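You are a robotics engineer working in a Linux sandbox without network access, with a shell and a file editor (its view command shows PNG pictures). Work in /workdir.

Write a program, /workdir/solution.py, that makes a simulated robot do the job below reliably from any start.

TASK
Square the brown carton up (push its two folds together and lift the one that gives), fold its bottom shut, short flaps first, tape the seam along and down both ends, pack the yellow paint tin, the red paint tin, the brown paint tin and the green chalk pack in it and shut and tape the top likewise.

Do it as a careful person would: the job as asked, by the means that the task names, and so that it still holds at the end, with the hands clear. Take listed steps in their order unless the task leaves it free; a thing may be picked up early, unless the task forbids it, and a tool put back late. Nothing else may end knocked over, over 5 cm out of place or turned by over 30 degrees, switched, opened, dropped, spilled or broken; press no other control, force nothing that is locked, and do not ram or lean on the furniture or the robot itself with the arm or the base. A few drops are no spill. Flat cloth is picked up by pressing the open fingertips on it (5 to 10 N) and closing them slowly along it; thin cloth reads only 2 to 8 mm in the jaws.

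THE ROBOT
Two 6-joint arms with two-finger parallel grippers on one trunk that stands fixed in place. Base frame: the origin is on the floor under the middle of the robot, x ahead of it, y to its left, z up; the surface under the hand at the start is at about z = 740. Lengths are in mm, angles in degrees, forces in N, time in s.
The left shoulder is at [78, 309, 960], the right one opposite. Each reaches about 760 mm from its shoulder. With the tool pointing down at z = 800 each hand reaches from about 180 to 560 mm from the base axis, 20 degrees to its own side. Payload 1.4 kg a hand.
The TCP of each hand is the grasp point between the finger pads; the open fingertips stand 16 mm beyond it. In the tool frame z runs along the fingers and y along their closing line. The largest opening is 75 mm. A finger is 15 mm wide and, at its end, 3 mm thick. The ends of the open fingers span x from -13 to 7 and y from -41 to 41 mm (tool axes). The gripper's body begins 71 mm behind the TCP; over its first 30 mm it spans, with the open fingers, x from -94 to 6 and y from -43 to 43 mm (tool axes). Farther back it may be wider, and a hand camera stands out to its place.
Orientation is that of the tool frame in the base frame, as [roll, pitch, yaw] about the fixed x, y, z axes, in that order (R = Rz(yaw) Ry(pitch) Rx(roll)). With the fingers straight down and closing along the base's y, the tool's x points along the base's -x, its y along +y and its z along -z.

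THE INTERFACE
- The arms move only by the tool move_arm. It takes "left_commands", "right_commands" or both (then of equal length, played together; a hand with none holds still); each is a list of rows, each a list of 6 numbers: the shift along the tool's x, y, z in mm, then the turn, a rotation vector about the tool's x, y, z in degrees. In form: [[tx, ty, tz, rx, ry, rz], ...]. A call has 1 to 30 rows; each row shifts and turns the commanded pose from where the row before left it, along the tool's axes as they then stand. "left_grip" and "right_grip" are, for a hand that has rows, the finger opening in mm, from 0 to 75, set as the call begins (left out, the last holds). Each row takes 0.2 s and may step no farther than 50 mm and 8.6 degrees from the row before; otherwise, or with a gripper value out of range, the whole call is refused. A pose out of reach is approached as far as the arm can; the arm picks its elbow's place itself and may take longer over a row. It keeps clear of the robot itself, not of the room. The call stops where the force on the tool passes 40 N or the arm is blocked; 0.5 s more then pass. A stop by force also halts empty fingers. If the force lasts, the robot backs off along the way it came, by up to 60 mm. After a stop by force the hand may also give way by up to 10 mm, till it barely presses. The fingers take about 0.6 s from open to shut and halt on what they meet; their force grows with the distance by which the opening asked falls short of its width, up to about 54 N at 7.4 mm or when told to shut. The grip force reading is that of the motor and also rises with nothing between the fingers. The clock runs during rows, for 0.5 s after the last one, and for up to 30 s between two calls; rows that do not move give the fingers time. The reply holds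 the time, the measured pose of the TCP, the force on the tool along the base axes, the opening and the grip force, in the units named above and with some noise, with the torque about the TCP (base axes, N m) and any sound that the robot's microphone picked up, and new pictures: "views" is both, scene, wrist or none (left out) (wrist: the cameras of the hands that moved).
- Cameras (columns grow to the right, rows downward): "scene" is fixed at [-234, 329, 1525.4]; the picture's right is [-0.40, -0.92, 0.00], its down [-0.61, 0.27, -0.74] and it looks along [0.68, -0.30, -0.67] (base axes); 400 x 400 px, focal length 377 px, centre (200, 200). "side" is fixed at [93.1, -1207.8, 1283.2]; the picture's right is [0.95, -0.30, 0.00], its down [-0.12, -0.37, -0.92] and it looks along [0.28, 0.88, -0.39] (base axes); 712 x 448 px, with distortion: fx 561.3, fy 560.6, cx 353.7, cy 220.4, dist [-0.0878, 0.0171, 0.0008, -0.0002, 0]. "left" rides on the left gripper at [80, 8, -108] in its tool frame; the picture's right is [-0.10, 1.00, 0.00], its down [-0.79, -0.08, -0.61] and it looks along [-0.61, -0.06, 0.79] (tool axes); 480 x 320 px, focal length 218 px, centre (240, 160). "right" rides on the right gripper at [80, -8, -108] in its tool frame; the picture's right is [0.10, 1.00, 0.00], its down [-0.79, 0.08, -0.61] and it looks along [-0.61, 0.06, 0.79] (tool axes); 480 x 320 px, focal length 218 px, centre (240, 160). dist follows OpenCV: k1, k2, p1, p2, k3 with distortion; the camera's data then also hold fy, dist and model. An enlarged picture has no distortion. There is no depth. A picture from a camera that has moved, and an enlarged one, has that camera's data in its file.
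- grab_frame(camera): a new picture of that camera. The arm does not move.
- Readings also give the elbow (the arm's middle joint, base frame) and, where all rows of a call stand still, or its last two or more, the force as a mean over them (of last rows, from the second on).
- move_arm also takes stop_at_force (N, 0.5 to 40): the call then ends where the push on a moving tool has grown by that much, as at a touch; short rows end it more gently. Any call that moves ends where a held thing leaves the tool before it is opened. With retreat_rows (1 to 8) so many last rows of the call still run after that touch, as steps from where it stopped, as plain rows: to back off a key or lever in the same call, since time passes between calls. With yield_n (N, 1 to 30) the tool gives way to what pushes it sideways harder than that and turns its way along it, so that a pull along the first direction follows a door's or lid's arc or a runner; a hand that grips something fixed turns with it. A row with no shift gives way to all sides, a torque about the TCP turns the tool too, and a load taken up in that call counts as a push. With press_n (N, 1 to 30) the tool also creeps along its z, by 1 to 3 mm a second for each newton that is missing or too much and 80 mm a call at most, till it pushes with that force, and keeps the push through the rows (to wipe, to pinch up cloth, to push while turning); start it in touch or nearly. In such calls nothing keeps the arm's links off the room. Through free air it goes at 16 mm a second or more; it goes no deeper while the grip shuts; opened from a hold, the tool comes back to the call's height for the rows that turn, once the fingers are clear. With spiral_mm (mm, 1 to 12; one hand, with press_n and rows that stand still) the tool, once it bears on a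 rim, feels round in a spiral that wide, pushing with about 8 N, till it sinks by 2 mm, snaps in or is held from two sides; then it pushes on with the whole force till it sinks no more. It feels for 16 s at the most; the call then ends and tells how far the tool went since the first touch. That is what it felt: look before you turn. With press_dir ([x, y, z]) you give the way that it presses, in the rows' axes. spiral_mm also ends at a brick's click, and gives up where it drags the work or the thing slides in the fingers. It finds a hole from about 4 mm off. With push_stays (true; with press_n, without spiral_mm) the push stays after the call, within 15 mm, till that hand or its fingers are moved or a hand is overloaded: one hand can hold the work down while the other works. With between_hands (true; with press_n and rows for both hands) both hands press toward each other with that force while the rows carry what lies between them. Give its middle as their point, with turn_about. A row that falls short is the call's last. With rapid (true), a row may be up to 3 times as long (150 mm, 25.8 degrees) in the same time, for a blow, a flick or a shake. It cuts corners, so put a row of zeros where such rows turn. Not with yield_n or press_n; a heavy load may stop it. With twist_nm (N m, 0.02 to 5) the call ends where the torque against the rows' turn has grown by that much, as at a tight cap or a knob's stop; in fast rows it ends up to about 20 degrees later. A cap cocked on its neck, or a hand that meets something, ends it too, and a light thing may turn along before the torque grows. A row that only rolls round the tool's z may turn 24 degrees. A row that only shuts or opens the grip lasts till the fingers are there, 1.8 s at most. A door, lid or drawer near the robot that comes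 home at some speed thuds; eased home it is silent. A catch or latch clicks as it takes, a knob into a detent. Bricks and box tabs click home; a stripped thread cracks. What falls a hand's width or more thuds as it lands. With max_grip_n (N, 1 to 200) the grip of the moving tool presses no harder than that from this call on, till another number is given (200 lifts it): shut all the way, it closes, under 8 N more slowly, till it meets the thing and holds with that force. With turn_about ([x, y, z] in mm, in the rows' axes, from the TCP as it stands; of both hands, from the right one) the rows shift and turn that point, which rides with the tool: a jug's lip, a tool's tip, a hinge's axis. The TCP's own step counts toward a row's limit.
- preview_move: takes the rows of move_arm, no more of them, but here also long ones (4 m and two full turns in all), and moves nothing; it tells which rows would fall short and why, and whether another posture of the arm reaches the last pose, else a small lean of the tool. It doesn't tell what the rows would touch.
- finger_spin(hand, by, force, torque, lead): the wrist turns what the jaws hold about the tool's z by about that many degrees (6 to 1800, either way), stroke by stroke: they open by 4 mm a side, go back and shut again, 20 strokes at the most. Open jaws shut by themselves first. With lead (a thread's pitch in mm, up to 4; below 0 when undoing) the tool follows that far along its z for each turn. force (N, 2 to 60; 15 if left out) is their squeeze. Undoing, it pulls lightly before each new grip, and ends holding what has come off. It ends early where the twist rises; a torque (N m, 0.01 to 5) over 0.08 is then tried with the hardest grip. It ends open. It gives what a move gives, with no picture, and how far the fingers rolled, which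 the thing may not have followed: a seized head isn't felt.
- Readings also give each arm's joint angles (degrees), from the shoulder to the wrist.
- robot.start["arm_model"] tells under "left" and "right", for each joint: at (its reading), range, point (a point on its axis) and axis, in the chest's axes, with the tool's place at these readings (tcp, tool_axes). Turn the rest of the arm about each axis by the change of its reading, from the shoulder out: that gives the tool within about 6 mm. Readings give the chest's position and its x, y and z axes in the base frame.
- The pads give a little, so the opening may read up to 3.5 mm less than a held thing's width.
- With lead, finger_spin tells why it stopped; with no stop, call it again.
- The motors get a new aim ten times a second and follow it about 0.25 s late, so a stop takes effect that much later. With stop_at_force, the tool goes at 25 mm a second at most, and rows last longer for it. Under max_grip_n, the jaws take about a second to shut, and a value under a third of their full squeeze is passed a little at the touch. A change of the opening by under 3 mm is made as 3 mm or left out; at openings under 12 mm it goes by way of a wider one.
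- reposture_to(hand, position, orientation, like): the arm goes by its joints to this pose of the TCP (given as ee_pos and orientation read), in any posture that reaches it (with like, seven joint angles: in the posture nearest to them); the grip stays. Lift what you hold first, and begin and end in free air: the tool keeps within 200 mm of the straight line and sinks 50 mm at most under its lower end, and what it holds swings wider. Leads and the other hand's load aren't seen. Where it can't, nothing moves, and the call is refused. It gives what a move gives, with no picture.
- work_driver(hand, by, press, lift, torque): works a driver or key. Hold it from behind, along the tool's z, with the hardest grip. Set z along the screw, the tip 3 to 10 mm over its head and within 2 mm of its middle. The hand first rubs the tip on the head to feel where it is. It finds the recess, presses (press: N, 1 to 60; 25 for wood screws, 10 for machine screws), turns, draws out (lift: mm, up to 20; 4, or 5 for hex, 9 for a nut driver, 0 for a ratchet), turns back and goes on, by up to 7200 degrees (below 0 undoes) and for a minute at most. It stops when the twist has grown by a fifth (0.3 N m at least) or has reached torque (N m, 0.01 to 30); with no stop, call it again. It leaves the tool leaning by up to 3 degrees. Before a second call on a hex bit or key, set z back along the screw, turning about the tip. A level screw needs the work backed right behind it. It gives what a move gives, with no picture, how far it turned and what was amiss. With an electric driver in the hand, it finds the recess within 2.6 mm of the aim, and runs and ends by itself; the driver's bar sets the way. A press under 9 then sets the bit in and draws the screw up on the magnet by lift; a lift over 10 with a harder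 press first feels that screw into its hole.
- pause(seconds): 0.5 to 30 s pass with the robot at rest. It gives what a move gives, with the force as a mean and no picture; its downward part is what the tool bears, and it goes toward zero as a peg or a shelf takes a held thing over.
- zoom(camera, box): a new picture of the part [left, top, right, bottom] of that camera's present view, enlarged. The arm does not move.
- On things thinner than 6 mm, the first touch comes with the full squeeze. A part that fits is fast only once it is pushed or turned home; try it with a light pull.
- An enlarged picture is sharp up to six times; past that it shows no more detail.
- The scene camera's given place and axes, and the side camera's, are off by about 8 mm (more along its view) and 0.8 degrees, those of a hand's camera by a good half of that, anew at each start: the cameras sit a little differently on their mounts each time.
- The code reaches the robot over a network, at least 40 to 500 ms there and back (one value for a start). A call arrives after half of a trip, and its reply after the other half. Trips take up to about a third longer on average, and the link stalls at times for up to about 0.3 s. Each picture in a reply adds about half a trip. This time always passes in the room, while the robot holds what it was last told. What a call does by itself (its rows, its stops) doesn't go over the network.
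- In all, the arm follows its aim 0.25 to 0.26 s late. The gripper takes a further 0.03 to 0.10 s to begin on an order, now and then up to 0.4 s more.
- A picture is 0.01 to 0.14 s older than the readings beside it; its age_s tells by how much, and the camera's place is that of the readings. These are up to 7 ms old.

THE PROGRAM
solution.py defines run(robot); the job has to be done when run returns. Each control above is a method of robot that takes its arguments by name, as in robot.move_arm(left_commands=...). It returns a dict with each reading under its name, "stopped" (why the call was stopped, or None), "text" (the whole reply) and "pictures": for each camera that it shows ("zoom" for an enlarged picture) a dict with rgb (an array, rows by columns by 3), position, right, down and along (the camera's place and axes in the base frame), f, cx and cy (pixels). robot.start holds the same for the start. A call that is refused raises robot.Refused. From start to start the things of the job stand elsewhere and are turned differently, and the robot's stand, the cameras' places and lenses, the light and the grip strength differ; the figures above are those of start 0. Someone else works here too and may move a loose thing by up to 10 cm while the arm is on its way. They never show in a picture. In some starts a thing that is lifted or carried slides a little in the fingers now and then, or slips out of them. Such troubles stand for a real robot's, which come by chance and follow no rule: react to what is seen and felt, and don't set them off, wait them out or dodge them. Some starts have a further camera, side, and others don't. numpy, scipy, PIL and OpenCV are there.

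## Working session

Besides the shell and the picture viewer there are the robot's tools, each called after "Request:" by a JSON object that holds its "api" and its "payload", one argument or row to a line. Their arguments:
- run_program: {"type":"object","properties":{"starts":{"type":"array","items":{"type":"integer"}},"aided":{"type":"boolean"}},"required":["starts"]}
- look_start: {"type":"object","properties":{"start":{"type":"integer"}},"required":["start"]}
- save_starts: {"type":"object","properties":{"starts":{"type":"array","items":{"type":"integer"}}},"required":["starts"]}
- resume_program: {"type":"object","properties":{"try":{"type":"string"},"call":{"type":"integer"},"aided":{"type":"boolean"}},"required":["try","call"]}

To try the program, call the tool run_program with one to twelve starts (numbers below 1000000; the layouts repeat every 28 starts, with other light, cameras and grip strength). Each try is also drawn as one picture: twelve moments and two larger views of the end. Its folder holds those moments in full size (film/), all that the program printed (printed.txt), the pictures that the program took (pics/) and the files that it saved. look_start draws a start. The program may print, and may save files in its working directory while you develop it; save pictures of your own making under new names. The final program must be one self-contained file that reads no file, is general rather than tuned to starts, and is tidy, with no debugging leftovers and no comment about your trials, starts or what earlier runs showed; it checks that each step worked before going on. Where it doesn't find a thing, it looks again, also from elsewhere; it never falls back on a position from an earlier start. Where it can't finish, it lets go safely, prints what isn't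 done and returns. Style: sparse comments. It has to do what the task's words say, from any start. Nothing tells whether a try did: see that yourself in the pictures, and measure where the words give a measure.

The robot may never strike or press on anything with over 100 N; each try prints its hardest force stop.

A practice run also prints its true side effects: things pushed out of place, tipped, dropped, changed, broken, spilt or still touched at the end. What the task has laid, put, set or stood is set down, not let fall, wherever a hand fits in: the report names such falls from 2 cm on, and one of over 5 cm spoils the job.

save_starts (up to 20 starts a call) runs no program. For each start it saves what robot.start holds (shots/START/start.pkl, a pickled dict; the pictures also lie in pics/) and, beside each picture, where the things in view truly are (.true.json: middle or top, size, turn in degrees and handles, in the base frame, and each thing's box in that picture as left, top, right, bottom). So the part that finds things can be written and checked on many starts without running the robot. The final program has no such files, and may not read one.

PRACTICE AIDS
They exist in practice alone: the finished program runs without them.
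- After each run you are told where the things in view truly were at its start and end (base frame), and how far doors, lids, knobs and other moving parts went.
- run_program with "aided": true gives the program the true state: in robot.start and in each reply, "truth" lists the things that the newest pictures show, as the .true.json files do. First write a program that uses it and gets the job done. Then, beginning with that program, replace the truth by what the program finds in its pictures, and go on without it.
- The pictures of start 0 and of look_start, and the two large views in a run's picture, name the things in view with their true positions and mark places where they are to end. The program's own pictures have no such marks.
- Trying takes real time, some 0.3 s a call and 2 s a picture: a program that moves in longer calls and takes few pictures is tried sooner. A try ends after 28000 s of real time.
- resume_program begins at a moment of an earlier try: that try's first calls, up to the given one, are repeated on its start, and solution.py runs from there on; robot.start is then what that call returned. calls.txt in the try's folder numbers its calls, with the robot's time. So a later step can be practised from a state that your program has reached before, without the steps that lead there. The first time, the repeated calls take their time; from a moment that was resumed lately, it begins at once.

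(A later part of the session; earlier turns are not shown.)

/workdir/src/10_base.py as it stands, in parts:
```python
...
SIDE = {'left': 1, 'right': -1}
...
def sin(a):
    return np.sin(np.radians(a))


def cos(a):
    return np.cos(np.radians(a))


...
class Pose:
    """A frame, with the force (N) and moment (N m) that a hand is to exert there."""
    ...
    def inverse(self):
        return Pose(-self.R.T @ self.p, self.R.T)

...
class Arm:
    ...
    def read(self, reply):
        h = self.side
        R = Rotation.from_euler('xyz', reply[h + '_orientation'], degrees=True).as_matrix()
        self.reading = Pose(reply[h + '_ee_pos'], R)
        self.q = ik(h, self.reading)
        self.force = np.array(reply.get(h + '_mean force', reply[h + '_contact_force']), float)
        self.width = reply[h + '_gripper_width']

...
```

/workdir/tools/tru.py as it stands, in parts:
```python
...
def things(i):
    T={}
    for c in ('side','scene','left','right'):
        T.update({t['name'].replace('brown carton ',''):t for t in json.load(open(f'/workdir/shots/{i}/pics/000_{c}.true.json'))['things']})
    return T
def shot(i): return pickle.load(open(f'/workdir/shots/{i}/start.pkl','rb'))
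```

```bash
cd /workdir && cat dev/lib4.py dev/f6.py dev/f11.py dev/h3.py dev/h4.py
```

```text
import itertools
def squeeze(side,alpha,pitch,flip,at,half=103.5,out=0):
    s=SIDE[side]; t=V(0,sin(pitch),cos(pitch)); z=cos(alpha)*t+sin(alpha)*V(s,0,0); y=flip*s*np.cross(V(1,0,0),t)
    R=np.c_[np.cross(y,z),y,z]; edge=V(-13 if R[0,0]*s<0 else 7,0,16)
    return place(V(-s*(half+out),*at),R,edge),edge
def resting(x,y,yaw,ph,lift=0):
    R=Rz(yaw)@Rx(-ph); C=V(*[[0,n,v] for n in (-73.5,73.5) for v in (54,-121.5)])
    return Pose((x,y,740+lift-(C@R.T)[:,2].min()),R)
def two_hands(b,way,opts,width=60,turnby=0,F=7):
    A=Pose((0,0,0),Rz(turnby)); half=73.5 if turnby else 103.5; G={}
    for h in SIDE:
        best=(-999,)
        for o in itertools.product(*opts):
            sc=99
            for B,out in [(B,0) for B in way]+[(way[0],30),(way[-1],30)]:
                q=b.arms[h].joints(B@A@squeeze(h,*o,half,out)[0]); sc=min(sc,slack(q))
                if sc<best[0]: break
                S=balls(h,q,hand_balls(width)); box=Block(B@Pose((0,0,-34)),103.5,73.5,88)
                sc=min(sc,((S[:,2]-S[:,3]).min()-740)/1.5,2*box.gap(S[np.r_[3:8,11:len(S)]]))
            best=max(best,(sc,o))
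        print(h,best); G[h]=best[1]
    def P(h,B,out=0,F=0):
        g,e=squeeze(h,*G[h],half,out); return (B@A@g).pushing((B@A).R[:,0]*SIDE[h]*F,e)
    b.blocks['box']=Block(way[0]@Pose((0,0,-34)),103.5,73.5,88)
    for h in SIDE: b.travel(h,P(h,way[0],30),width)
    b.settle(*SIDE)
    b.move(**{h:[P(h,way[0],4),P(h,way[0],0,F)] for h in SIDE},step=8,say=1)
    b.move(**{h:[P(h,B,0,F) for B in way[:len(way)//2]] for h in SIDE},step=15,swing=4,say=1)
    b.zoom('side',way[0].p,300); print(b.carton().p-way[len(way)//2-1].p)
    b.move(**{h:[P(h,B,0,F) for B in way[len(way)//2:]] for h in SIDE},step=15,swing=4,say=1)
    b.move(**{h:[P(h,way[-1],3),P(h,way[-1],30)] for h in SIDE},step=8,say=1,views='wrist')
    c=b.carton(True); print('landed',c.p-way[-1].p,c.R)
def wayof(a,z,lift=20,n=7):
    a,z=V(*a),V(*z); return [resting(*a)]+[resting(*(a+(z-a)*k),lift) for k in np.linspace(0,1,n)]+[resting(*z)]
def astride(side,gamma,pitch,at,width=75,half=103.5,out=0):
    s=SIDE[side]; t=V(0,sin(pitch),cos(pitch)); z=cos(gamma)*t+sin(gamma)*V(s,0,0); y=s*(sin(gamma)*t-cos(gamma)*V(s,0,0))
    edge=V(-3,s*width/2,16)
    return place(V(-s*(half+out),*at),np.c_[np.cross(y,z),y,z],edge),edge
PLAT=Block(Pose((20,0,860)),150,420,35)
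def drag(b,W,W2,z=-25,F=8,flaps=True,turnby=0):
    A=Pose((0,0,0),Rz(turnby)); half=73.5 if turnby else 103.5
    way=[W.toward(W2,k) for k in np.linspace(0,1,5)]; G={}
    box=lambda W: Block(W.moved(0,0,(740+W.p[2]+71*flaps)/2-W.p[2]),103.5,73.5,(W.p[2]+71*flaps-740)/2)
    def P(h,o,B,out=0,F=0):
        g,e=astride(h,*o,(0,z),0,half,out+2); return (B@A@g).pushing((B@A).R[:,0]*SIDE[h]*F,e)
    for h in SIDE:
        best=(-999,)
        for o in itertools.product((35,45,55,65),range(120,241,15)):
            sc=99
            for B,out in [(B,0) for B in way]+[(way[0],25),(way[-1],25)]:
                q=b.arms[h].joints(P(h,o,B,out)); sc=min(sc,slack(q))
                if sc<best[0]: break
                S=balls(h,q,hand_balls(0))
                sc=min(sc,((S[:,2]-S[:,3]).min()-740)/1.5,1.5*box(B).gap(S[np.r_[3:8,11:len(S)]]),PLAT.gap(S),b.blocks['red tape gun'].gap(S))
            best=max(best,(sc,o))
        print(h,best); G[h]=best[1]
    b.blocks['box']=box(W); b.blocks['platform']=PLAT
    for h in SIDE: b.travel(h,P(h,G[h],W,25),0)
    b.settle(*SIDE)
    b.move(**{h:[P(h,G[h],W,4),P(h,G[h],W,0,F)] for h in SIDE},step=8)
    b.move(**{h:[P(h,G[h],B,0,F) for B in way] for h in SIDE},step=15,swing=4,say=1)
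    b.move(**{h:[P(h,G[h],W2,3),P(h,G[h],W2,25)] for h in SIDE},step=8); b.blocks['box']=box(W2)
def home(b,*hands):
    for h in hands or SIDE: b.travel(h,Pose((380,340*SIDE[h],980),hand(0,10)))
def up(b):
    W=upper(b); W=Pose((*W.p[:2],b.top),W.R); block(b,W); return W
def long_flap(b,W,s,beta=-83,along=-86,N=3):
    yaw=yawof(W); n,tilt,free={1:(-35,12,44),-1:(-8,8,32)}[s]
    H=lambda z,F=0: place(W(0,n,z),hand(yaw+90,tilt),V(-3,0,16)).pushing(-F*UP)
    G=lambda a: W@pinch(s,along,beta,1,a)
    def P(a):
        g=G(a); k=min(1,max(0,a)/25); h=W(along,s*71.7,0)
        g=g.pushing(-N*UP*min(1,a/10+.3),g.R.T@(h-g.p)); g.wrench=g.wrench+np.r_[0,0,0,W.R[:,0]*s*0.28*k]; return g
    b.travel('right',H(85),75); b.move(right=H(60),step=15); b.settle('right'); b.move(right=[H(20),H(-4,4)],step=6,say=1,tr=1)
    b.travel('left',G(0)@Pose((0,0,-50)),45); b.move(left=G(0),step=15); b.move(left=[G(0)]*3,left_grip=0,say=1,tr=1)
    b.move(left=[P(a) for a in np.linspace(0,free,7)[1:]],step=10,swing=4,say=1,tr=1); b.zoom('side',W.p,200)
    b.move(right=[H(20),H(90)],step=15,tr=1)
    b.move(left=[P(a) for a in np.linspace(free,82,7)[1:]],step=10,swing=4,say=1,tr=1)
    b.move(left=[P(a) for a in (70,60,50)]+[G(42)],step=10,swing=4)
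    b.move(left=[b.left.aim]*2,left_grip=20); b.move(left=b.left.aim@Pose((0,0,-50)),tr=1); b.zoom('side',W.p,200)
ARC=19*np.pi/2
def track(s):
    """Roller centre and surface angle at distance s along the way, 0 over the middle of the seam; negative before it."""
    k=-1 if s>0 else 1; d=abs(s)-97; a=90*np.clip(d/ARC,0,1)
    return V(k*(min(abs(s),97)+19*sin(a)),0,-3.5+19*cos(a)-max(0,d-ARC)),-k*a
def along(p):
    u,z=abs(p[0])-97,p[2]+3.5
    return -np.sign(p[0])*(97+(u if u<0 else ARC-z if z<0 else ARC*atan(u,z)/90))
class Roller:
    def __init__(s,b,W):
        s.b,s.W=b,W; s.shift,s.drag=b.keep.get('roller',(np.zeros(3),0.))
    def at(s): return (s.W.inverse()@s.b.right.pose@REV.inverse())(ROLLER)-s.shift*(1,0,1)
    def pose(s,d,lean,F,out=0):
        p,a=track(d); nrm=V(-sin(a),0,cos(a)); t=V(-cos(a),0,-sin(a)); p=p+s.shift+nrm*(out-F)
        return (gunpose(s.W,p[0],p[2],lean,p[1])@REV).pushing(s.W.R@(s.drag*t-F*nrm),REV.inverse()(ROLLER))
    def step(s,d,lean,F,left=None):
        b=s.b; b.keep['roller']=(s.shift,s.drag)
        b.move(right=s.pose(d,lean,F),left=left,step=6,swing=3)
        p=s.at(); got=along(p); q,a=track(got); nrm=V(-sin(a),0,cos(a)); e=(p-q)@nrm
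        print('    %d d %.0f l %.0f F %.1f lag %.1f out %.1f n %.1f drag %.1f'%(b.robot.n,d,lean,F,d-got,e,p[1],s.drag),'shift',s.shift,b.reply.get('heard',''))
        if abs(d-got)>35 or abs(e)>25: raise Trouble('roller')
        s.drag=np.clip(s.drag+0.08*(d-got),-1,4); s.shift=s.shift+nrm*e*(F>3)-V(0,0.5*p[1],0)
        b.keep['roller']=(s.shift,s.drag); return d-got
    def reach(s,d,lean,F,left=None):
        for _ in range(6):
            if s.step(d,lean,F,left)<3: return
        raise Trouble('roller')
def tape(b,W):
    b.keep.pop('roller',0); b.blocks['box']=Block(W.moved(0,0,(740+W.p[2]+55)/2-W.p[2]),104,76,(W.p[2]+55-740)/2)
    b.travel('right',gunpose(W,145,-45,0)@REV); b.settle('right')
    P=press(b,W,-72,42); W=Pose((*upper(b).p[:2],W.p[2]),W.R); Z=lambda: b.zoom('side',W(0,0,0),150); print(W.p,yawof(W))
    r=Roller(b,W); E=97+ARC+45
    b.move(right=r.pose(-E,0,0,4),step=5); b.settle('right')
    r.step(-E,0,6.5); r.drag=0.8
    for d in (-E+10,-E+20,-E+30,-E+38): r.step(d,0,6.5)
    for d in (-130,-120,-110,-100): r.step(d,0,1.5)
    r.reach(-88,0,1.5)
    for d in (-88,-76,-63,-50,-35): r.step(d,0,6)
    b.move(left=[P(4,0),P(20),P(20).moved(W.R@V(-100,60,50))],tr=1); Z()
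    b.blocks['box']=Block(W.moved(0,0,(740+W.p[2]+3)/2-W.p[2]),104,76,(W.p[2]+3-740)/2)
    H=lambda z,F=0,S=0: place(W(0,52,z),hand(-90,50)@Rz(-90),V(-3,0,16)).pushing(-F*UP-S*W.R[:,0])
    b.travel('left',Pose((330,330,1000),hand(-30,30)),0)
    for d in (-20,-5,10,25,40,55,70,82): r.step(d,np.interp(d,(-35,82),(0,52)),6)
    b.travel('left',H(35)); b.settle('left'); b.move(left=[H(8),H(4,15)],step=8,say=1,tr=1); Z()
    r.step(90,55,6)
    for d in (95,105,115,125): r.step(d,58,1.5)
    r.reach(137,58,1.5)
    Z=lambda: b.zoom('scene',W(-100,0,-20),90)
    for d in (137,146,155,164,E): r.step(d,58,6.5,left=H(4,15,3))
    b.truth(); Z()
    for l in (52,46,40,34,28):
        r.step(E,l,5)
        if 'snap' in str(b.reply.get('heard')): break
    r.drag=0
    b.move(right=r.pose(E,l,0,20),left=H(4,15),step=5); print(b.reply.get('heard')); Z()
    b.move(right=r.pose(E,l,0,25).moved(0,0,70),left=[H(4,0),H(35)],step=10,tr=1); Z()
def run(robot):
    b=Dev(robot)
    C=Pose((420,-60,TABLE),Rz(-90)); U=C.R
    ci=lambda p: C.inverse()(p)
    EDGE=V(0,3,16)
    def L(u,z,F=0,N=0,lean=30): return place(C(u,0,z),Rx(-lean)@DOWN).pushing(U@V(F,0,-N))
    def R(u,z,F=0,N=0,lean=30): return place(C(u,0,z),Rx(lean)@DOWN,EDGE).pushing(U@V(-F,0,-N))
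    b.move(L(-112,100),R(255,100),left_grip=0,right_grip=0)
    b.move([L(-112,12),L(-106,2,0,8)],[R(252,12),R(252,0,0,4)],step=15)
    zt=ci(b.right.pose(EDGE))[2]-3
    b.move(right=[R(252,zt+11.5),R(244,zt+11.5)],step=6); b.settle('right')
    b.move(right=R(234,zt+11.5,4),step=3,say=1)
    b.move(L(-106,2,21,8),R(234,zt+11.5,21),say=1)
    u0=ci(b.right.pose(EDGE))[0]+7; z0=zt+11.5-5
    print('u0',u0)
    def arc(th,scale=1,out=0):
        H=np.interp(th,[0,12,25,40,60,95,105,120,145],[21,21,14,9,6,4.5,3.2,2,1])*scale
        N=np.interp(th,[0,12,25,40,60,95,105,120,145],[0,1.8,2.6,2.7,2.8,3.5,6,6,4.5])*scale
        return R(u0-140+140*cos(th)-H/3+out,z0+140*sin(th),H,N)
    cur=2
    for th in (12,40,70,95,105,120,135,145):
        ths=np.linspace(cur,th,int((th-cur)/4)+2)[1:]; cur=th
        if th==120: b.move([L(-130,10,lean=50),L(-200,60,lean=45),L(-250,160,lean=30)],tr=1)
        b.move([L(-106,2,np.interp(t,[12,40,95,105],[21,9,4,0]),np.interp(t,[12,60],[8,3]),np.interp(t,[40,100],[30,48])) for t in ths] if th<=105 else None,[arc(t) for t in ths],step=12,say=1)
        b.truth(); print('   fold',ci(b.right.pose(EDGE)))
        if th in (70,120,145): b.zoom('side',b.right.pose.p,150)
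    b.move(right=[arc(t,max(0,(t-100)/45),max(0,100-t)) for t in range(140,74,-5)],tr=1)
    b.move(right=b.right.aim.moved(0,-40,60),tr=1)
def grasp(along,beta,bend,depth=54):
    n,t=V(0,0,1),V(1,0,0); d=V(0,-1,0)*cos(bend)+n*sin(bend); y=n*cos(bend)+V(0,1,0)*sin(bend)
    z=-(d*cos(beta)+t*sin(beta))
    return Pose(n*71.7+V(0,-50.5,0)+d*depth+t*along,np.c_[np.cross(y,z),y,z])
def run(robot):
    b=Dev(robot,('025_start6',35))
    B=b.carton(); B=Pose(B.p+B.R@V(0,0,0),Rz(atan(B.R[1,0],B.R[0,0]))); b.blocks['box']=Block(B,104,122,74)
    G=lambda bend: grasp(-50,-45,bend)
    g=B@G(28); g=g.moved(0,0,-22)
    b.travel('left',g@Pose((0,0,-55)),70,say=1)
    b.move(left=g,step=12,say=1,tr=1); b.zoom('scene',g.p,200)
    b.move(left=[g.moved(0,0,10)]*3,left_grip=0,say=1,tr=1); b.zoom('scene',g.p,200)
    def at(ph):
        z=740+73.5*cos(ph)+121.5*sin(ph)+np.interp(ph,[0,20,90],[0,20,30])
        return Pose((np.interp(ph,[0,90],[B.p[0],430]),np.interp(ph,[0,90],[B.p[1],-110]),z),Rz(np.interp(ph,[0,90],[-91,-65]))@Rx(-ph)),np.interp(ph,[0,30,90],[25,8,7])
    for p0,p1 in ((0,30),(30,60),(60,90)):
        W=[at(p) for p in np.linspace(p0,p1,7)[1:]]
        b.move([w@G(m) for w,m in W],say=1); c=b.carton(True); w=W[-1][0]; print(c.p-w.p,rotvec(w.R.T@c.R))
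    w=w.moved(0,0,-30)
    b.move([w@G(7),w@G(0)],step=8,swing=3,say=1); c=b.carton(True); print(c.p-w.p,rotvec(w.R.T@c.R))
    b.move(left=[w@G(0)]*2,left_grip=40); b.move(left=w@G(0)@Pose((0,0,-60)),say=1);  c=b.carton(True); print(c.p-w.p,rotvec(w.R.T@c.R))
def run(robot):
    b=Dev(robot,('066_start6',586)); F=10
    for ph0,pitch,at,x1 in ((0,118,(-28,-12),410),(90,30,(-22,-28),400)):
      def P(h,B,out=0,F=0):
        g,e=astride(h,54,pitch,at,0,out=out+2)
        return (B@g).pushing(B.R[:,0]*SIDE[h]*F,e)
      c=b.carton(True); yaw=wrap(yawof(c)+90,180)-90; B0=resting(*c.p[:2],yaw,ph0); b.blocks['box']=Block(B0@Pose((0,0,-34)),103.5,73.5,88)
      for h in SIDE: b.travel(h,P(h,B0,25),0)
      b.settle(*SIDE)
      b.move(**{h:[P(h,B0,4),P(h,B0,0,F)] for h in SIDE},step=8); z0=[a.pose.p[2] for a in b.arms.values()]
      for B in wayof((*c.p[:2],yaw,ph0),(x1,0,-90,ph0+90),15,7)[1:]:
        b.move(**{h:P(h,B,0,F) for h in SIDE},step=10,swing=4); c=b.carton(); c=c@Pose((0,0,0),Rx(90)) ; print('  ',c.p-B.p,round(atan(c.R[0,2],c.R[2,2])),round(atan(B.R[0,2],B.R[2,2])),b.left.pose.p-b.left.aim.p,b.right.pose.p-b.right.aim.p)
      b.move(**{h:[P(h,B,3),P(h,B,25)] for h in SIDE},step=8); b.zoom('scene',B0.p,200)
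    b.travel('left',Pose((350,380,1000),hand(0,20)),0); b.travel('right',Pose((350,-380,1000),hand(0,20)),0); upper(b)
def inbox(W,u,n,z,s,tau=8):
    return place(W(u,n,0)*V(1,1,0)+z*UP,Rz(yawof(W))@Ry(-np.interp(z,[880,965],[0,18]))@hand(-90*s,-tau),V(-3,0,8))
def run(robot):
    b=Dev(robot,('073_start6',662)); b.top=844.5
    W=upper(b); W=Pose((*W.p[:2],844.5),W.R); block(b,W)
    drag(b,W,Pose((400,10,844.5),Rz(-42))); b.travel('right',Pose((300,-450,980),hand(-30,10)))
    for name,u,s in (('green chalk pack',-36,-1),('yellow paint tin',36,-1),('brown paint tin',36,1),('red paint tin',-36,1)):
        b.travel('left',Pose((330,380,980),hand(0,10)),70)
        W=upper(b); W=Pose((*W.p[:2],844.5),W.R); block(b,W); t=b.th[name]; top=t['centre'][2]+t['size'][2]/2
        c=V(*t['centre'][:2],top-2); off=9*('chalk' in name)
        if c[0]>540 or c[1]>330:
            hd=atan(c[1]-300,c[0]-60); g=place(c,hand(hd,25),V(-3,0,10))
            b.travel('left',g.moved(0,0,60),70,ignore=(name,)); b.move(left=g,step=12); b.move(left=[g]*4,left_grip=0,say=1); del b.blocks[name]
            c=V(430,280,c[2]); g2=place(c,hand(0,25),V(-3,0,10)); b.move(left=[g.moved(0,0,50),g2.moved(0,0,50),g2],step=20); b.move(left=[g2]*2,left_grip=70); b.move(left=g2.moved(0,0,60))
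        hd=wrap(t['yaw']+90,180)-90 if 'chalk' in name else 0
        g=place(c,hand(hd,-8),V(-3-off,0,8))
        b.travel('left',g.moved(0,0,60),70,ignore=(name,)); b.move(left=g.moved(0,0,15)); b.settle('left'); b.move(left=g,step=8); b.move(left=[g]*4,left_grip=0,say=1)
        b.move(left=g.moved(0,0,60),step=20,rest=3); b.left.held=np.array([[-3,0,25,30.]]); b.blocks.pop(name,0)
        z=top-2+7; I=lambda n,z: inbox(W,u,s*n,z,s)
        b.travel('left',I(25,965)); b.move(left=[I(25,925),I(41,890),I(41,z+50)],step=15); b.settle('left')
        for dz in (24,16,8,0):
            b.move(left=I(41,z+dz),step=5); print(dz,b.left.pose.p-b.left.aim.p,b.left.force,end=''); b.truth()
        b.zoom('side',W.p,200)
        b.move(left=[b.left.aim]*2,left_grip=b.left.width+8,views='wrist'); b.left.held=np.zeros((0,4))
        b.move(left=[I(41,880),I(30,945)],step=20)
    b.travel('left',Pose((330,380,980),hand(0,10)),70); upper(b); b.zoom('scene',W.p,200)
```

```bash
cd /workdir && cat tools/tru.py tools/ut.py tools/v.sh tools/b.sh tools/calfit2.py; ls shots/6 shots/6/pics; ls scratch | head -100; ls runs | tail -5; cat runs/085_start6/printed.txt | tail -30
```

```text
import json,pickle
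def things(i):
    T={}
    for c in ('side','scene','left','right'):
        T.update({t['name'].replace('brown carton ',''):t for t in json.load(open(f'/workdir/shots/{i}/pics/000_{c}.true.json'))['things']})
    return T
def shot(i): return pickle.load(open(f'/workdir/shots/{i}/start.pkl','rb'))
import sys,json,glob,cv2
sys.path.insert(0,'/workdir/tools')
exec(open('/workdir/dev/lib0.py').read()); exec(open('/workdir/dev/kin.py').read())
from PIL import Image, ImageDraw
from mont import mont
def loadpic(f):
    f=f[:-4] if f.endswith('.png') else f
    d=json.load(open(f+'.json')); d={k:(np.array(v) if isinstance(v,list) else v) for k,v in d.items()}
    d['rgb']=np.array(Image.open(f+'.png').convert('RGB')); return d
def ray(pic,u):
    u=np.asarray(u,float); x=(u[...,0]-pic['cx'])/pic['f']; y=(u[...,1]-pic['cy'])/pic.get('fy',pic['f'])
    if 'dist' in pic:
        o=cv2.undistortPoints(np.stack([x,y],-1).reshape(-1,1,2),np.eye(3),np.array(pic['dist'],float)).reshape(x.shape+(2,)); x,y=o[...,0],o[...,1]
    return pic['along']+x[...,None]*pic['right']+y[...,None]*pic['down']
def onplane(pic,u,z):
    d=ray(pic,u); return pic['position']+d*((z-pic['position'][2])/d[...,2])[...,None]
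def rectify(pic,o,ex,ey,rx,ry,res=0.5,grid=20):
    xs=np.arange(rx[0],rx[1],res); ys=np.arange(ry[1],ry[0],-res); X,Y=np.meshgrid(xs,ys)
    P=np.asarray(o,float)+X[...,None]*np.asarray(ex,float)+Y[...,None]*np.asarray(ey,float); u=project(pic,P).astype(np.float32)
    im=Image.fromarray(cv2.remap(pic['rgb'],u[...,0],u[...,1],cv2.INTER_CUBIC))
    if grid:
        d=ImageDraw.Draw(im,'RGBA')
        for x in np.arange(np.ceil(rx[0]/grid)*grid,rx[1],grid): d.line([((x-rx[0])/res,0),((x-rx[0])/res,im.height)],fill=(0,0,255,70)); d.text(((x-rx[0])/res+1,14),str(int(x)),fill=(0,0,255))
        for y in np.arange(np.ceil(ry[0]/grid)*grid,ry[1],grid): d.line([(0,(ry[1]-y)/res),(im.width,(ry[1]-y)/res)],fill=(0,0,255,70)); d.text((1,(ry[1]-y)/res),str(int(y)),fill=(0,0,255))
    return im
from scipy.optimize import least_squares
from scipy.ndimage import map_coordinates
def brown(rgb):
    f=cv2.GaussianBlur(rgb.astype(np.float32),(0,0),0.7)
    return (f[...,0]-f[...,2])/(f.sum(-1)+30), f.mean(-1)
def moved(pic,x,about):
    Q=rv(x[3:]); d=dict(pic); d['position']=about+Q@(pic['position']-about)+x[:3]
    for k in ('right','down','along'): d[k]=Q@pic[k]
    return d
def flat_edges():
    segs=[]
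    for s in (1,-1):
        segs+=[((-97,s*121.5,742),(38,s*121.5,742),(0,s,0)),((43,s*121.5,751),(237,s*121.5,751),(0,s,0)),((-97,s*52,744),(-97,s*118,744),(-1,0,0)),((237,s*52,751),(237,s*118,751),(1,0,0))]
    segs+=[((-100,-48,744),(-100,48,744),(-1,0,0)),((240,-48,751),(240,48,751),(1,0,0))]
    P=[];N=[]
    for a,b,n in segs:
        a,b=V(*a),V(*b); k=int(np.linalg.norm(b-a)/5)
        for t in np.linspace(0.05,0.95,k): P.append(a+t*(b-a)); N.append(n)
    return np.array(P),np.array(N,float)
def fit_cam(pic,c,yaw,about):
    P,N=flat_edges(); P=P@Rz(yaw).T+V(c[0],c[1],0); N=N@Rz(yaw).T
    B,L=brown(pic['rgb']); x=np.zeros(6); H,W=B.shape
    for rng in (25,20,12,8,5,3,3):
        cam=moved(pic,x,about); u=project(cam,P); n=project(cam,P+N)-u
        T=np.cross(N,[0,0,1]); t=project(cam,P+T)-u; t/=np.linalg.norm(t,axis=1)[:,None]; n=n-t*(n*t).sum(1)[:,None]; n/=np.linalg.norm(n,axis=1)[:,None]
        s=np.arange(-rng,rng+.01,.25); U=u[:,None]+s[None,:,None]*n[:,None]
        g=lambda I,o: map_coordinates(I,[(U+o*n[:,None])[...,1]-.5,(U+o*n[:,None])[...,0]-.5],order=1,cval=np.nan)
        sc=np.nan_to_num((g(B,-1)-g(B,1))*(g(L,3)>80)*(g(L,-3)>80)*(g(B,-3)>0.12),nan=-1)
        k=sc.argmax(1); ok=(sc.max(1)>0.05)&((P-cam['position'])@cam['along']>30)
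        tg=U[np.arange(len(k)),k]
        f=lambda x:np.r_[((project(moved(pic,x,about),P[ok])-tg[ok])*n[ok]).sum(1),x[:3]/15,x[3:]/5]
        r=least_squares(f,x,loss='cauchy',f_scale=max(.5,rng/6)); x=r.x
    sd=np.sqrt(np.diag(np.linalg.inv(r.jac.T@r.jac)))
    return x,ok.sum(),np.median(np.abs(r.fun[:-6])),sd
#!/bin/bash
# v.sh cols scale pattern... : montage from the newest run (or $D)
cd /workdir; rm -f scratch/a.png; D=${D:-$(ls -dt runs/*/|head -1)}; c=$1; s=$2; shift 2; F=(); for p in "$@"; do F+=($(eval ls $D/pics/$p.png)); done
python3 tools/mont.py scratch/a.png $c $s "${F[@]}"
#!/bin/bash
cd /workdir; cat src/10_base.py dev/dev.py "$@" > solution.py; python3 -m py_compile solution.py
exec(open('/workdir/tools/calfit.py').read().split("if __name__")[0])
import os
sets=[]
for run,c,yaw in (('007_start6',(420,-60),-90),('007_start25',(446,-42),-90)):
    log=pickle.load(open(f'runs/{run}/log.pkl','rb'))
    for h in ('right','left'):
        D=[]
        for hh,r in log:
            if hh!=h: continue
            pic=r['pictures'][h]; p=V(*r[h+'_ee_pos']); x,n,e,sd=fit_cam(pic,c,yaw,p)
            if n<90 or e>0.5: continue
            q=ik(h,p,rpy(r[h+'_orientation']))
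            D.append((pic,q,p,meas(pic,moved(pic,x,p),c,yaw,2),x,grav(h,q),sd,np.array(r[h+'_contact_force'])))
        sets.append((run,h,c,D))
        print(run,h,[d[0]['f'] for d in D][:3], [ (rpy(r[h+'_orientation']).T@(r['pictures'][h]['position']-r[h+'_ee_pos'])).round(1) for hh,r in log if hh==h][:3])
names=dict(off=(6,3),ct=(3,20),cr=(3,.7),k=(6,.5),b=(6,.5),base=(3,20),brot=(3,3),f=(1,.03),bias=(1,1),size=(2,.01))
for use in (['off','ct','cr','bias','size'],['off','ct','cr','bias','size','f'],['off','ct','cr','bias','size','base'],['off','ct','cr','bias','size','base','k'],['off','ct','cr','bias','size','base','k','b','brot','f']):
  print(use)
  for run,h,c,D in sets:
    def un(z):
        o={k:np.zeros(n) for k,(n,s) in names.items()}; i=0
        for k in use: n,s=names[k]; o[k]=z[i:i+n]*s; i+=n
        return o
    def f(z):
        o=un(z); out=[]
        for pic,q,p,m,x,g,sd,F in D:
            dq=o['off']+o['k']*g+o['b']*np.tanh(g/.1)
            p0,R0=fk(h,q); p1,R1=fk(h,q+dq); p1=p1+R1@o['ct']+o['base']; R1=R1@rv(o['cr'])
            B=rv(o['brot']); O=V(60,300*SGN[h],900); p1=O+B@(p1-O); R1=B@R1
            cam=moved(pic,np.r_[p1-p0,lg(R1@R0.T)],p); cam['f']=cam['f']*(1+o['f'][0])
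            C=V(c[0],c[1]-70,745); P=C+(m[0]-C)*V(1+o['size'][0],1+o['size'][1],1)
            out.append(((project(cam,P)-m[1])*m[2]).sum(1)+o['bias'])
        return np.concatenate(out+[z])
    r=least_squares(f,np.zeros(sum(names[k][0] for k in use)),loss='soft_l1',f_scale=.5); o=un(r.x)
    with np.printoptions(precision=2): print(' ',run[4:],h,np.median(abs(r.fun)).round(3),*[f'{k}{o[k]*(100 if k in ("f","size") else 1)}' for k in use])
shots/6:
pics
start.pkl

shots/6/pics:
000_left.json
000_left.png
000_left.true.json
000_right.json
000_right.png
000_right.true.json
000_scene.json
000_scene.png
000_scene.true.json
000_side.json
000_side.png
000_side.true.json
a.png
b.png
c.png
k1.py
k10.py
k2.py
k3.py
k4.py
k5.py
k6.py
k7.py
k8.py
k9.py
t.py
081_start6
082_start6
083_start6
084_start6
085_start6
    1108 d -5 l 13 F 6.0 lag -1.5 out -0.7 n -0.1 drag 1.0 shift [-8.3 -2.9 -8.2] 
    1109 d 10 l 20 F 6.0 lag 1.3 out -0.4 n 1.0 drag 0.9 shift [-8.3 -2.8 -8.9] rip
    1110 d 25 l 27 F 6.0 lag -2.6 out -0.8 n -0.1 drag 1.0 shift [-8.3 -3.4 -9.3] rip
    1111 d 40 l 33 F 6.0 lag -1.3 out -0.3 n -0.6 drag 0.8 shift [ -8.3  -3.3 -10.1] rip
    1112 d 55 l 40 F 6.0 lag -0.1 out -1.1 n -2.1 drag 0.7 shift [ -8.3  -3.  -10.4] rip
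    1113 d 70 l 47 F 6.0 lag 1.6 out -1.0 n -2.0 drag 0.7 shift [ -8.3  -2.  -11.5] rip
    1114 d 82 l 52 F 6.0 lag 1.3 out -0.5 n -2.0 drag 0.8 shift [ -8.3  -1.  -12.4] rip
  1121 l p [477.1  -1.7 855. ] err [-2.   2.9 -3.8] rot [1.1 0.1 0.3] F [ 2.2  0.4 16.6] w 0.0
  T 1122 brown[490, 1, 792]y-30t90 ft=90 kt=90 lt=90 rt=90 th=88
    1124 d 90 l 55 F 6.0 lag 1.5 out -0.4 n 0.1 drag 0.9 shift [ -8.3  -0.  -13. ] 
    1125 d 95 l 58 F 1.5 lag -9.5 out -4.3 n 1.0 drag 1.0 shift [ -8.3  -0.1 -13.3] 
    1126 d 105 l 58 F 1.5 lag -5.0 out -5.2 n -6.0 drag 0.3 shift [ -8.3  -0.6 -13.3] 
    1127 d 115 l 58 F 1.5 lag -0.3 out -7.0 n -6.3 drag -0.2 shift [ -8.3   2.4 -13.3] 
    1128 d 125 l 58 F 1.5 lag 3.6 out -8.3 n -3.5 drag -0.2 shift [ -8.3   5.6 -13.3] 
    1129 d 137 l 58 F 1.5 lag 2.6 out -9.3 n -1.6 drag 0.1 shift [ -8.3   7.3 -13.3] 
    1130 d 137 l 58 F 6.5 lag 2.3 out -14.7 n -2.0 drag 0.3 shift [ -8.3   8.1 -13.3] rip
    1131 d 146 l 58 F 6.5 lag 1.5 out -1.0 n 12.6 drag 0.5 shift [  6.4   9.1 -13.3] 
    1132 d 155 l 58 F 6.5 lag 2.9 out 0.4 n 9.9 drag 0.6 shift [  7.4   2.8 -13.3] 
    1133 d 164 l 58 F 6.5 lag -1.7 out 0.4 n 2.1 drag 0.9 shift [  7.   -2.2 -13.3] rip
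   1134 heard: snap, rip
    1134 d 172 l 58 F 6.5 lag -1.0 out 0.2 n 0.2 drag 0.7 shift [  6.6  -3.2 -13.3] snap, rip
  T 1135 brown[491, 1, 792]y-30t90 ft=90 kt=90 lt=90 rt=90 th=88
    1137 d 172 l 52 F 5.0 lag -0.3 out -0.4 n 0.5 drag 0.6 shift [  6.4  -3.3 -13.3] 
    1138 d 172 l 46 F 5.0 lag -1.2 out 0.1 n -2.1 drag 0.6 shift [  6.8  -3.6 -13.3] 
   1139 heard: snap
    1139 d 172 l 40 F 5.0 lag -0.5 out -0.1 n -1.7 drag 0.5 shift [  6.7  -2.6 -13.3] snap
None
  T 1143 brown[491, 1, 792]y-29t90 ft=90 kt=90 lt=90 rt=90 th=88
  T 1149 brown[491, 1, 792]y-29t90 ft=90 kt=90 lt=90 rt=90 th=88
  W [457.  -62.5 842.5] -29.6 tilt 0.0
```

```bash
cd /workdir && python3 -c "
from PIL import Image
import numpy as np
ims=[Image.open(f'shots/{i}/pics/000_scene.png').convert('RGB') for i in range(28)]
W=7
m=Image.new('RGB',(W*290,4*290))
for i,im in enumerate(ims): m.paste(im.resize((290,290)),((i%W)*290,(i//W)*290))
m.save('scratch/a.png')
"
```

```text
(no output)
```

View /workdir/scratch/a.png

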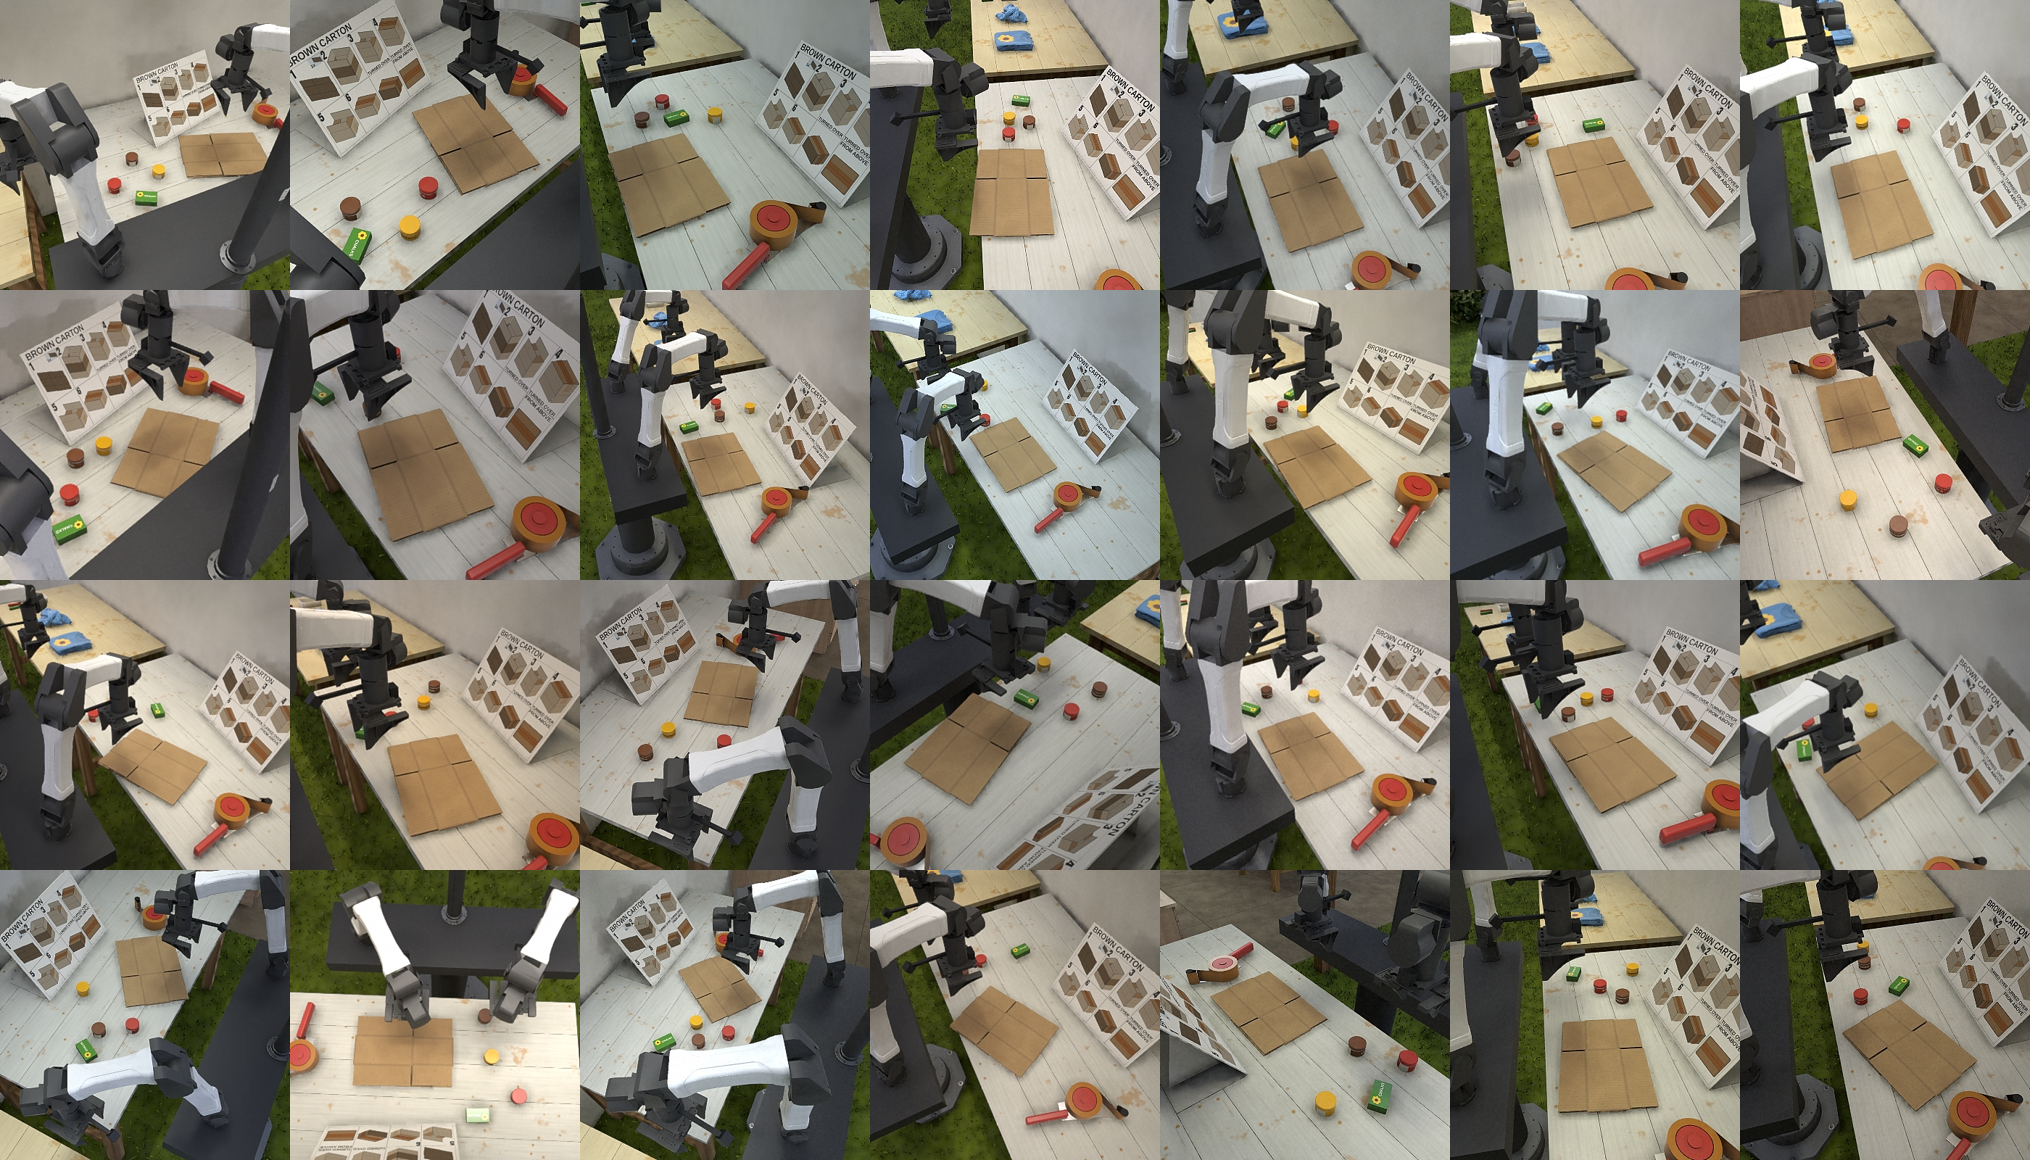

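```bash
cd /workdir && python3 -c "
import sys; sys.path.insert(0,'tools')
from tru import *
import numpy as np
np.set_printoptions(precision=2,suppress=True,linewidth=200)
exec(open('src/10_base.py').read())
for k,t in things(6).items(): print(k,{a:b for a,b in t.items() if a not in('box','name')})
for i in (0,1,2,3,6,22):
    s=shot(i)
    for h in SIDE:
        a=Arm(h,s); p=s['pictures'][h]; T=a.reading.inverse()@Pose(p['position'],np.c_[p['right'],p['down'],p['along']])
        print(i,h,a.reading.p,T.p,T.R.ravel().round(3),p['f'],p['cx'],p['cy'],[k for k in p if k not in('rgb','position','right','down','along','f','cx','cy')])
    print({k:v for k,v in s['pictures']['scene'].items() if k!='rgb'})
"
```

```text
brown carton {'centre': [420.0, -60.0, 742.0], 'size': [200.0, 101.0, 4.0], 'yaw': -90.0, 'tilt': 0, 'foot_top_z': [740.0, 743.0]}
yellow paint tin {'centre': [457.0, 199.0, 759.0], 'size': [50.0, 50.0, 38.0], 'yaw': 2.0, 'tilt': 0, 'foot_top_z': [740.0, 778.0]}
inside {'top': [375.0, -60.0, 813.0], 'size': [188.0, 128.0], 'yaw': -90.0}
red paint tin {'centre': [604.0, 130.0, 759.0], 'size': [50.0, 50.0, 38.0], 'yaw': -175.0, 'tilt': 0, 'foot_top_z': [740.0, 778.0]}
brown paint tin {'centre': [474.0, 302.0, 759.0], 'size': [50.0, 50.0, 38.0], 'yaw': -159.0, 'tilt': 0, 'foot_top_z': [740.0, 778.0]}
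green chalk pack {'centre': [342.0, 296.0, 753.0], 'size': [75.0, 45.0, 26.0], 'yaw': -70.0, 'tilt': 0, 'foot_top_z': [740.0, 766.0]}
left bottom flap {'centre': [338.0, -30.0, 748.0], 'handles': [[310.0, -52.0, 749.0]], 'moves': 'turns', 'axis': [0.0, -1.0, 0.03], 'pivot': [373.0, -30.0, 748.0], 'now': 0.0, 'shut_open': [90.0, 0.0]}
front bottom flap {'centre': [334.0, -60.0, 742.0], 'handles': [[306.0, -28.0, 742.0]], 'moves': 'turns', 'axis': [0.0, 1.0, 0.0], 'pivot': [369.0, -60.0, 742.0], 'now': 0.0, 'shut_open': [90.0, 0.0]}
left wall {'centre': [420.0, -30.0, 748.0], 'moves': 'turns', 'axis': [-1.0, 0.0, 0.0], 'pivot': [420.0, -100.0, 749.0], 'now': 2.0, 'shut_open': [90.0, 0.0]}
back bottom flap {'centre': [334.0, -200.0, 751.0], 'handles': [[306.0, -232.0, 751.0]], 'moves': 'turns', 'axis': [0.0, -1.0, 0.0], 'pivot': [369.0, -200.0, 751.0], 'now': 0.0, 'shut_open': [90.0, 0.0]}
right bottom flap {'centre': [338.0, -230.0, 744.0], 'handles': [[310.0, -208.0, 743.0]], 'moves': 'turns', 'axis': [0.0, 1.0, -0.03], 'pivot': [373.0, -230.0, 744.0], 'now': -0.0, 'shut_open': [90.0, 0.0]}
back wall {'centre': [420.0, -200.0, 751.0], 'moves': 'turns', 'axis': [-1.0, 0.0, 0.0], 'pivot': [420.0, -300.0, 749.0], 'now': 178.0, 'shut_open': [90.0, 0.0]}
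left top flap {'centre': [502.0, -30.0, 748.0], 'handles': [[530.0, -30.0, 748.0]], 'moves': 'turns', 'axis': [0.0, 1.0, -0.03], 'pivot': [467.0, -30.0, 748.0], 'now': 0.0, 'shut_open': [90.0, 0.0]}
front top flap {'centre': [506.0, -60.0, 742.0], 'handles': [[534.0, -60.0, 742.0]], 'moves': 'turns', 'axis': [0.0, -1.0, 0.0], 'pivot': [471.0, -60.0, 742.0], 'now': 0.0, 'shut_open': [90.0, 0.0]}
right wall {'centre': [420.0, -230.0, 744.0], 'moves': 'turns', 'axis': [-1.0, 0.0, 0.0], 'pivot': [420.0, -160.0, 743.0], 'now': 2.0, 'shut_open': [90.0, 0.0]}
back top flap {'centre': [506.0, -200.0, 751.0], 'handles': [[534.0, -200.0, 751.0]], 'moves': 'turns', 'axis': [0.0, 1.0, 0.0], 'pivot': [471.0, -200.0, 751.0], 'now': 0.0, 'shut_open': [90.0, 0.0]}
0 left [280.  433.6 974.3] [  79.83    8.67 -107.92] [-0.1  -0.79 -0.61  0.99 -0.08 -0.06 -0.   -0.61  0.79] 217.5 240.0 160.0 ['age_s']
0 right [ 338.6 -253.2  990.2] [  80.74   -7.77 -108.28] [ 0.1  -0.79 -0.61  0.99  0.08  0.06 -0.   -0.61  0.79] 217.5 240.0 160.0 ['age_s']
{'position': array([-234. ,  329. , 1525.4]), 'right': array([-0.4 , -0.92,  0.  ]), 'down': array([-0.61,  0.27, -0.74]), 'along': array([ 0.68, -0.3 , -0.67]), 'f': 377.3, 'cx': 200.0, 'cy': 200.0, 'age_s': 0.101}
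1 left [297.9 402.  950.7] [  79.24    6.91 -108.28] [-0.1  -0.79 -0.61  0.99 -0.08 -0.06  0.   -0.61  0.79] 217.5 240.0 160.0 ['age_s']
1 right [ 352.7 -233.3  993.7] [  78.24   -7.36 -108.08] [ 0.1  -0.79 -0.61  0.99  0.08  0.06  0.   -0.61  0.79] 217.5 240.0 160.0 ['age_s']
{'position': array([ -78.4,  314. , 1584.9]), 'right': array([-0.66, -0.75,  0.  ]), 'down': array([-0.56,  0.49, -0.67]), 'along': array([ 0.51, -0.44, -0.74]), 'f': 549.5, 'cx': 200.0, 'cy': 200.0, 'age_s': 0.021}
2 left [340.6 203.  951.8] [  80.77    7.71 -108.26] [-0.1  -0.79 -0.61  0.99 -0.08 -0.06  0.   -0.61  0.79] 217.5 240.0 160.0 ['age_s']
2 right [264.1 -66.  990.8] [  79.52   -8.82 -108.18] [ 0.1  -0.79 -0.61  0.99  0.08  0.06  0.   -0.61  0.79] 217.5 240.0 160.0 ['age_s']
{'position': array([ 229.7, -820. , 1399.6]), 'right': array([ 0.91, -0.42,  0.  ]), 'down': array([-0.26, -0.57, -0.78]), 'along': array([ 0.32,  0.71, -0.63]), 'f': 469.9, 'cx': 200.0, 'cy': 200.0, 'age_s': 0.06}
3 left [ 233.4  490.7 1015.3] [  79.49    6.88 -108.34] [-0.1  -0.79 -0.61  0.99 -0.08 -0.06 -0.   -0.61  0.79] 217.5 240.0 160.0 ['age_s']
3 right [ 310.7 -113.   953. ] [  78.51   -7.64 -107.92] [ 0.1  -0.79 -0.61  0.99  0.08  0.06 -0.   -0.61  0.79] 217.5 240.0 160.0 ['age_s']
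{'position': array([ 436.6, -627.4, 1486.6]), 'right': array([ 0.99, -0.13,  0.  ]), 'down': array([-0.09, -0.72, -0.69]), 'along': array([ 0.09,  0.68, -0.72]), 'f': 370.4, 'cx': 200.0, 'cy': 200.0, 'age_s': 0.097}
6 left [311.7 243.1 991.7] [  79.8     8.86 -108.44] [-0.1  -0.79 -0.61  0.99 -0.08 -0.06 -0.   -0.61  0.79] 217.5 240.0 160.0 ['age_s']
6 right [271.3 -39.  951.6] [  80.69   -7.7  -108.19] [ 0.1  -0.79 -0.61  0.99  0.08  0.06 -0.   -0.61  0.79] 217.5 240.0 160.0 ['age_s']
{'position': array([ 301.1, -587.3, 1551.9]), 'right': array([ 0.96, -0.29,  0.  ]), 'down': array([-0.22, -0.73, -0.65]), 'along': array([ 0.19,  0.62, -0.76]), 'f': 399.4, 'cx': 200.0, 'cy': 200.0, 'age_s': 0.041}
22 left [ 297.   153.8 1013.3] [  79.77    7.   -108.01] [-0.1  -0.79 -0.61  0.99 -0.08 -0.06  0.   -0.61  0.79] 217.5 240.0 160.0 ['age_s']
22 right [ 309.  -126.1  952.3] [  78.77   -7.82 -107.73] [ 0.1  -0.79 -0.61  0.99  0.08  0.06  0.   -0.61  0.79] 217.5 240.0 160.0 ['age_s']
{'position': array([ 741.1,  -45.9, 2104.9]), 'right': array([-0.06,  1.  ,  0.  ]), 'down': array([ 0.95,  0.05, -0.3 ]), 'along': array([-0.3 , -0.02, -0.95]), 'f': 549.5, 'cx': 200.0, 'cy': 200.0, 'age_s': 0.047}
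```

```bash
cd /workdir && python3 -c "
import sys; sys.path.insert(0,'tools')
from tru import *
import numpy as np
for i in range(28):
    T=things(i); s=''
    for n in ('yellow paint tin','red paint tin','brown paint tin','green chalk pack','red tape gun'):
        if n in T:
            c=T[n]['centre']; s+=' %s(%3d,%4d)r%3d'%(n[0],c[0],c[1],np.hypot(c[0]-60,abs(c[1])-300))
        else: s+=' '+' '*15
    k='back wall'
    if k in T:
        a=T[k]['axis']; yaw=np.degrees(np.arctan2(a[1],a[0]))+90; yaw=(yaw+180)%360-180; c=np.array(T[k]['centre'][:2])-140*np.array([np.cos(np.radians(yaw)),np.sin(np.radians(yaw))]); s+=' C(%d,%d,%d)'%(*c,yaw)
    print('%2d'%i,s)
"
```

```text
 0  y(368,  18)r417 r(369, 192)r327 b(469,  87)r461 g(279, 107)r291                 C(391,-207,-110)
 1  y(330,  47)r370 r(389, -61)r406 b(468, 123)r444 g(378, 167)r344 r(479,-561)r493 C(384,-263,-16)
 2  y(592,  59)r584 r(454, 216)r402 b(361, 132)r344 g(470, 106)r453                 C(351,-74,-88)
 3  y(517, 207)r466 r(504, 114)r481 b(593, 173)r547 g(582, 327)r522                 C(494,-47,-96)
 4  y(412, -17)r451 r(554,   7)r574 b(445, 180)r403 g(361,  83)r371                 C(370,-160,-90)
 5  y(366, 205)r320 r(386, 310)r326 b(290, 126)r288 g(600, 218)r546                 C(521,48,-91)
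 6  y(457, 199)r409 r(604, 130)r569 b(474, 302)r414 g(342, 296)r282                 C(420,-60,-90)
 7  y(468,-109)r450 r(393,  74)r402 b(487, -19)r511 g(314, 137)r301                 C(296,-180,-63)
 8  y(497, 205)r447 r(591, 226)r536 b(416,  64)r427 g(330, 215)r283                 C(431,-101,-106)
 9  y(633,  81)r613 r(493, 170)r452 b(473,  68)r473 g(317,  46)r361                 C(370,-139,-93)
10  y(596, 237)r539 r(499,  28)r516 b(413,  65)r424 g(389, 174)r352                 C(520,-110,-90)
11  y(477,  31)r496 r(423, 111)r409 b(326,  27)r381 g(522, 198)r473                 C(360,-160,-95)
12  y(470,  42)r484 r(591,  39)r591 b(303,  66)r337 g(304, 265)r246                 C(392,-131,-75)
13  y(542,  79)r530 r(265, 135)r263 b(444, 207)r395 g(273, -32)r342                 C(403,-200,-96)
14  y(555, 319)r495 r(398, 211)r349 b(506, 186)r460 g(656, 103)r627                 C(445,-74,-68)
15  y(654, 166)r608 r(504, 137)r472 b(751, 244)r693 g(408, 116)r393                 C(522,-98,-106)
16  y(616,  27)r619 r(412,  -1)r461 b(636, 148)r595 g(424,  99)r415                 C(509,-181,-76)
17  y(255, 219)r211 r(466, 113)r446 b(476, 261)r417 g(320,  54)r357                 C(298,-123,-77)
18  y(515,  28)r530 r(524, 180)r479 b(359, 157)r331 g(254,  94)r282                 C(343,-132,-94)
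19  y(579, 183)r532 r(663, 174)r616 b(476, 119)r453 g(417, 236)r362                 C(499,-46,-87)
20  y(593, 124)r561 r(365, 180)r327 b(584, 248)r526 g(308,  79)r332                 C(429,-110,9)
21  y(691,  28)r687 r(446,  88)r440 b(544, 158)r504 g(543, 246)r486 r(579,-447)r539 C(470,-132,-53)
22  y(446, 144)r416 r(575, 233)r519 b(301, 122)r299 g(640,  99)r613                 C(431,-86,-88)
23  y(502,  21)r522 r(367,  17)r417 b(456,  95)r445 g(573, 146)r535                 C(452,-166,-37)
24  y(373, 165)r340 r(485,  96)r471 b(391,  65)r405 g(667,  80)r645                 C(410,-171,-63)
25  y(543, 288)r483 r(284, 329)r225 b(351, 206)r305 g(421, 353)r364                 C(447,-41,-90)
26  y(597, 287)r537 r(446, 190)r401 b(513, 114)r489 g(359, 308)r299                 C(401,-83,-95)
27  y(460, 284)r400 r(390,  -5)r442 b(444, 182)r401 g(536,  22)r551                 C(451,-174,-65)
```

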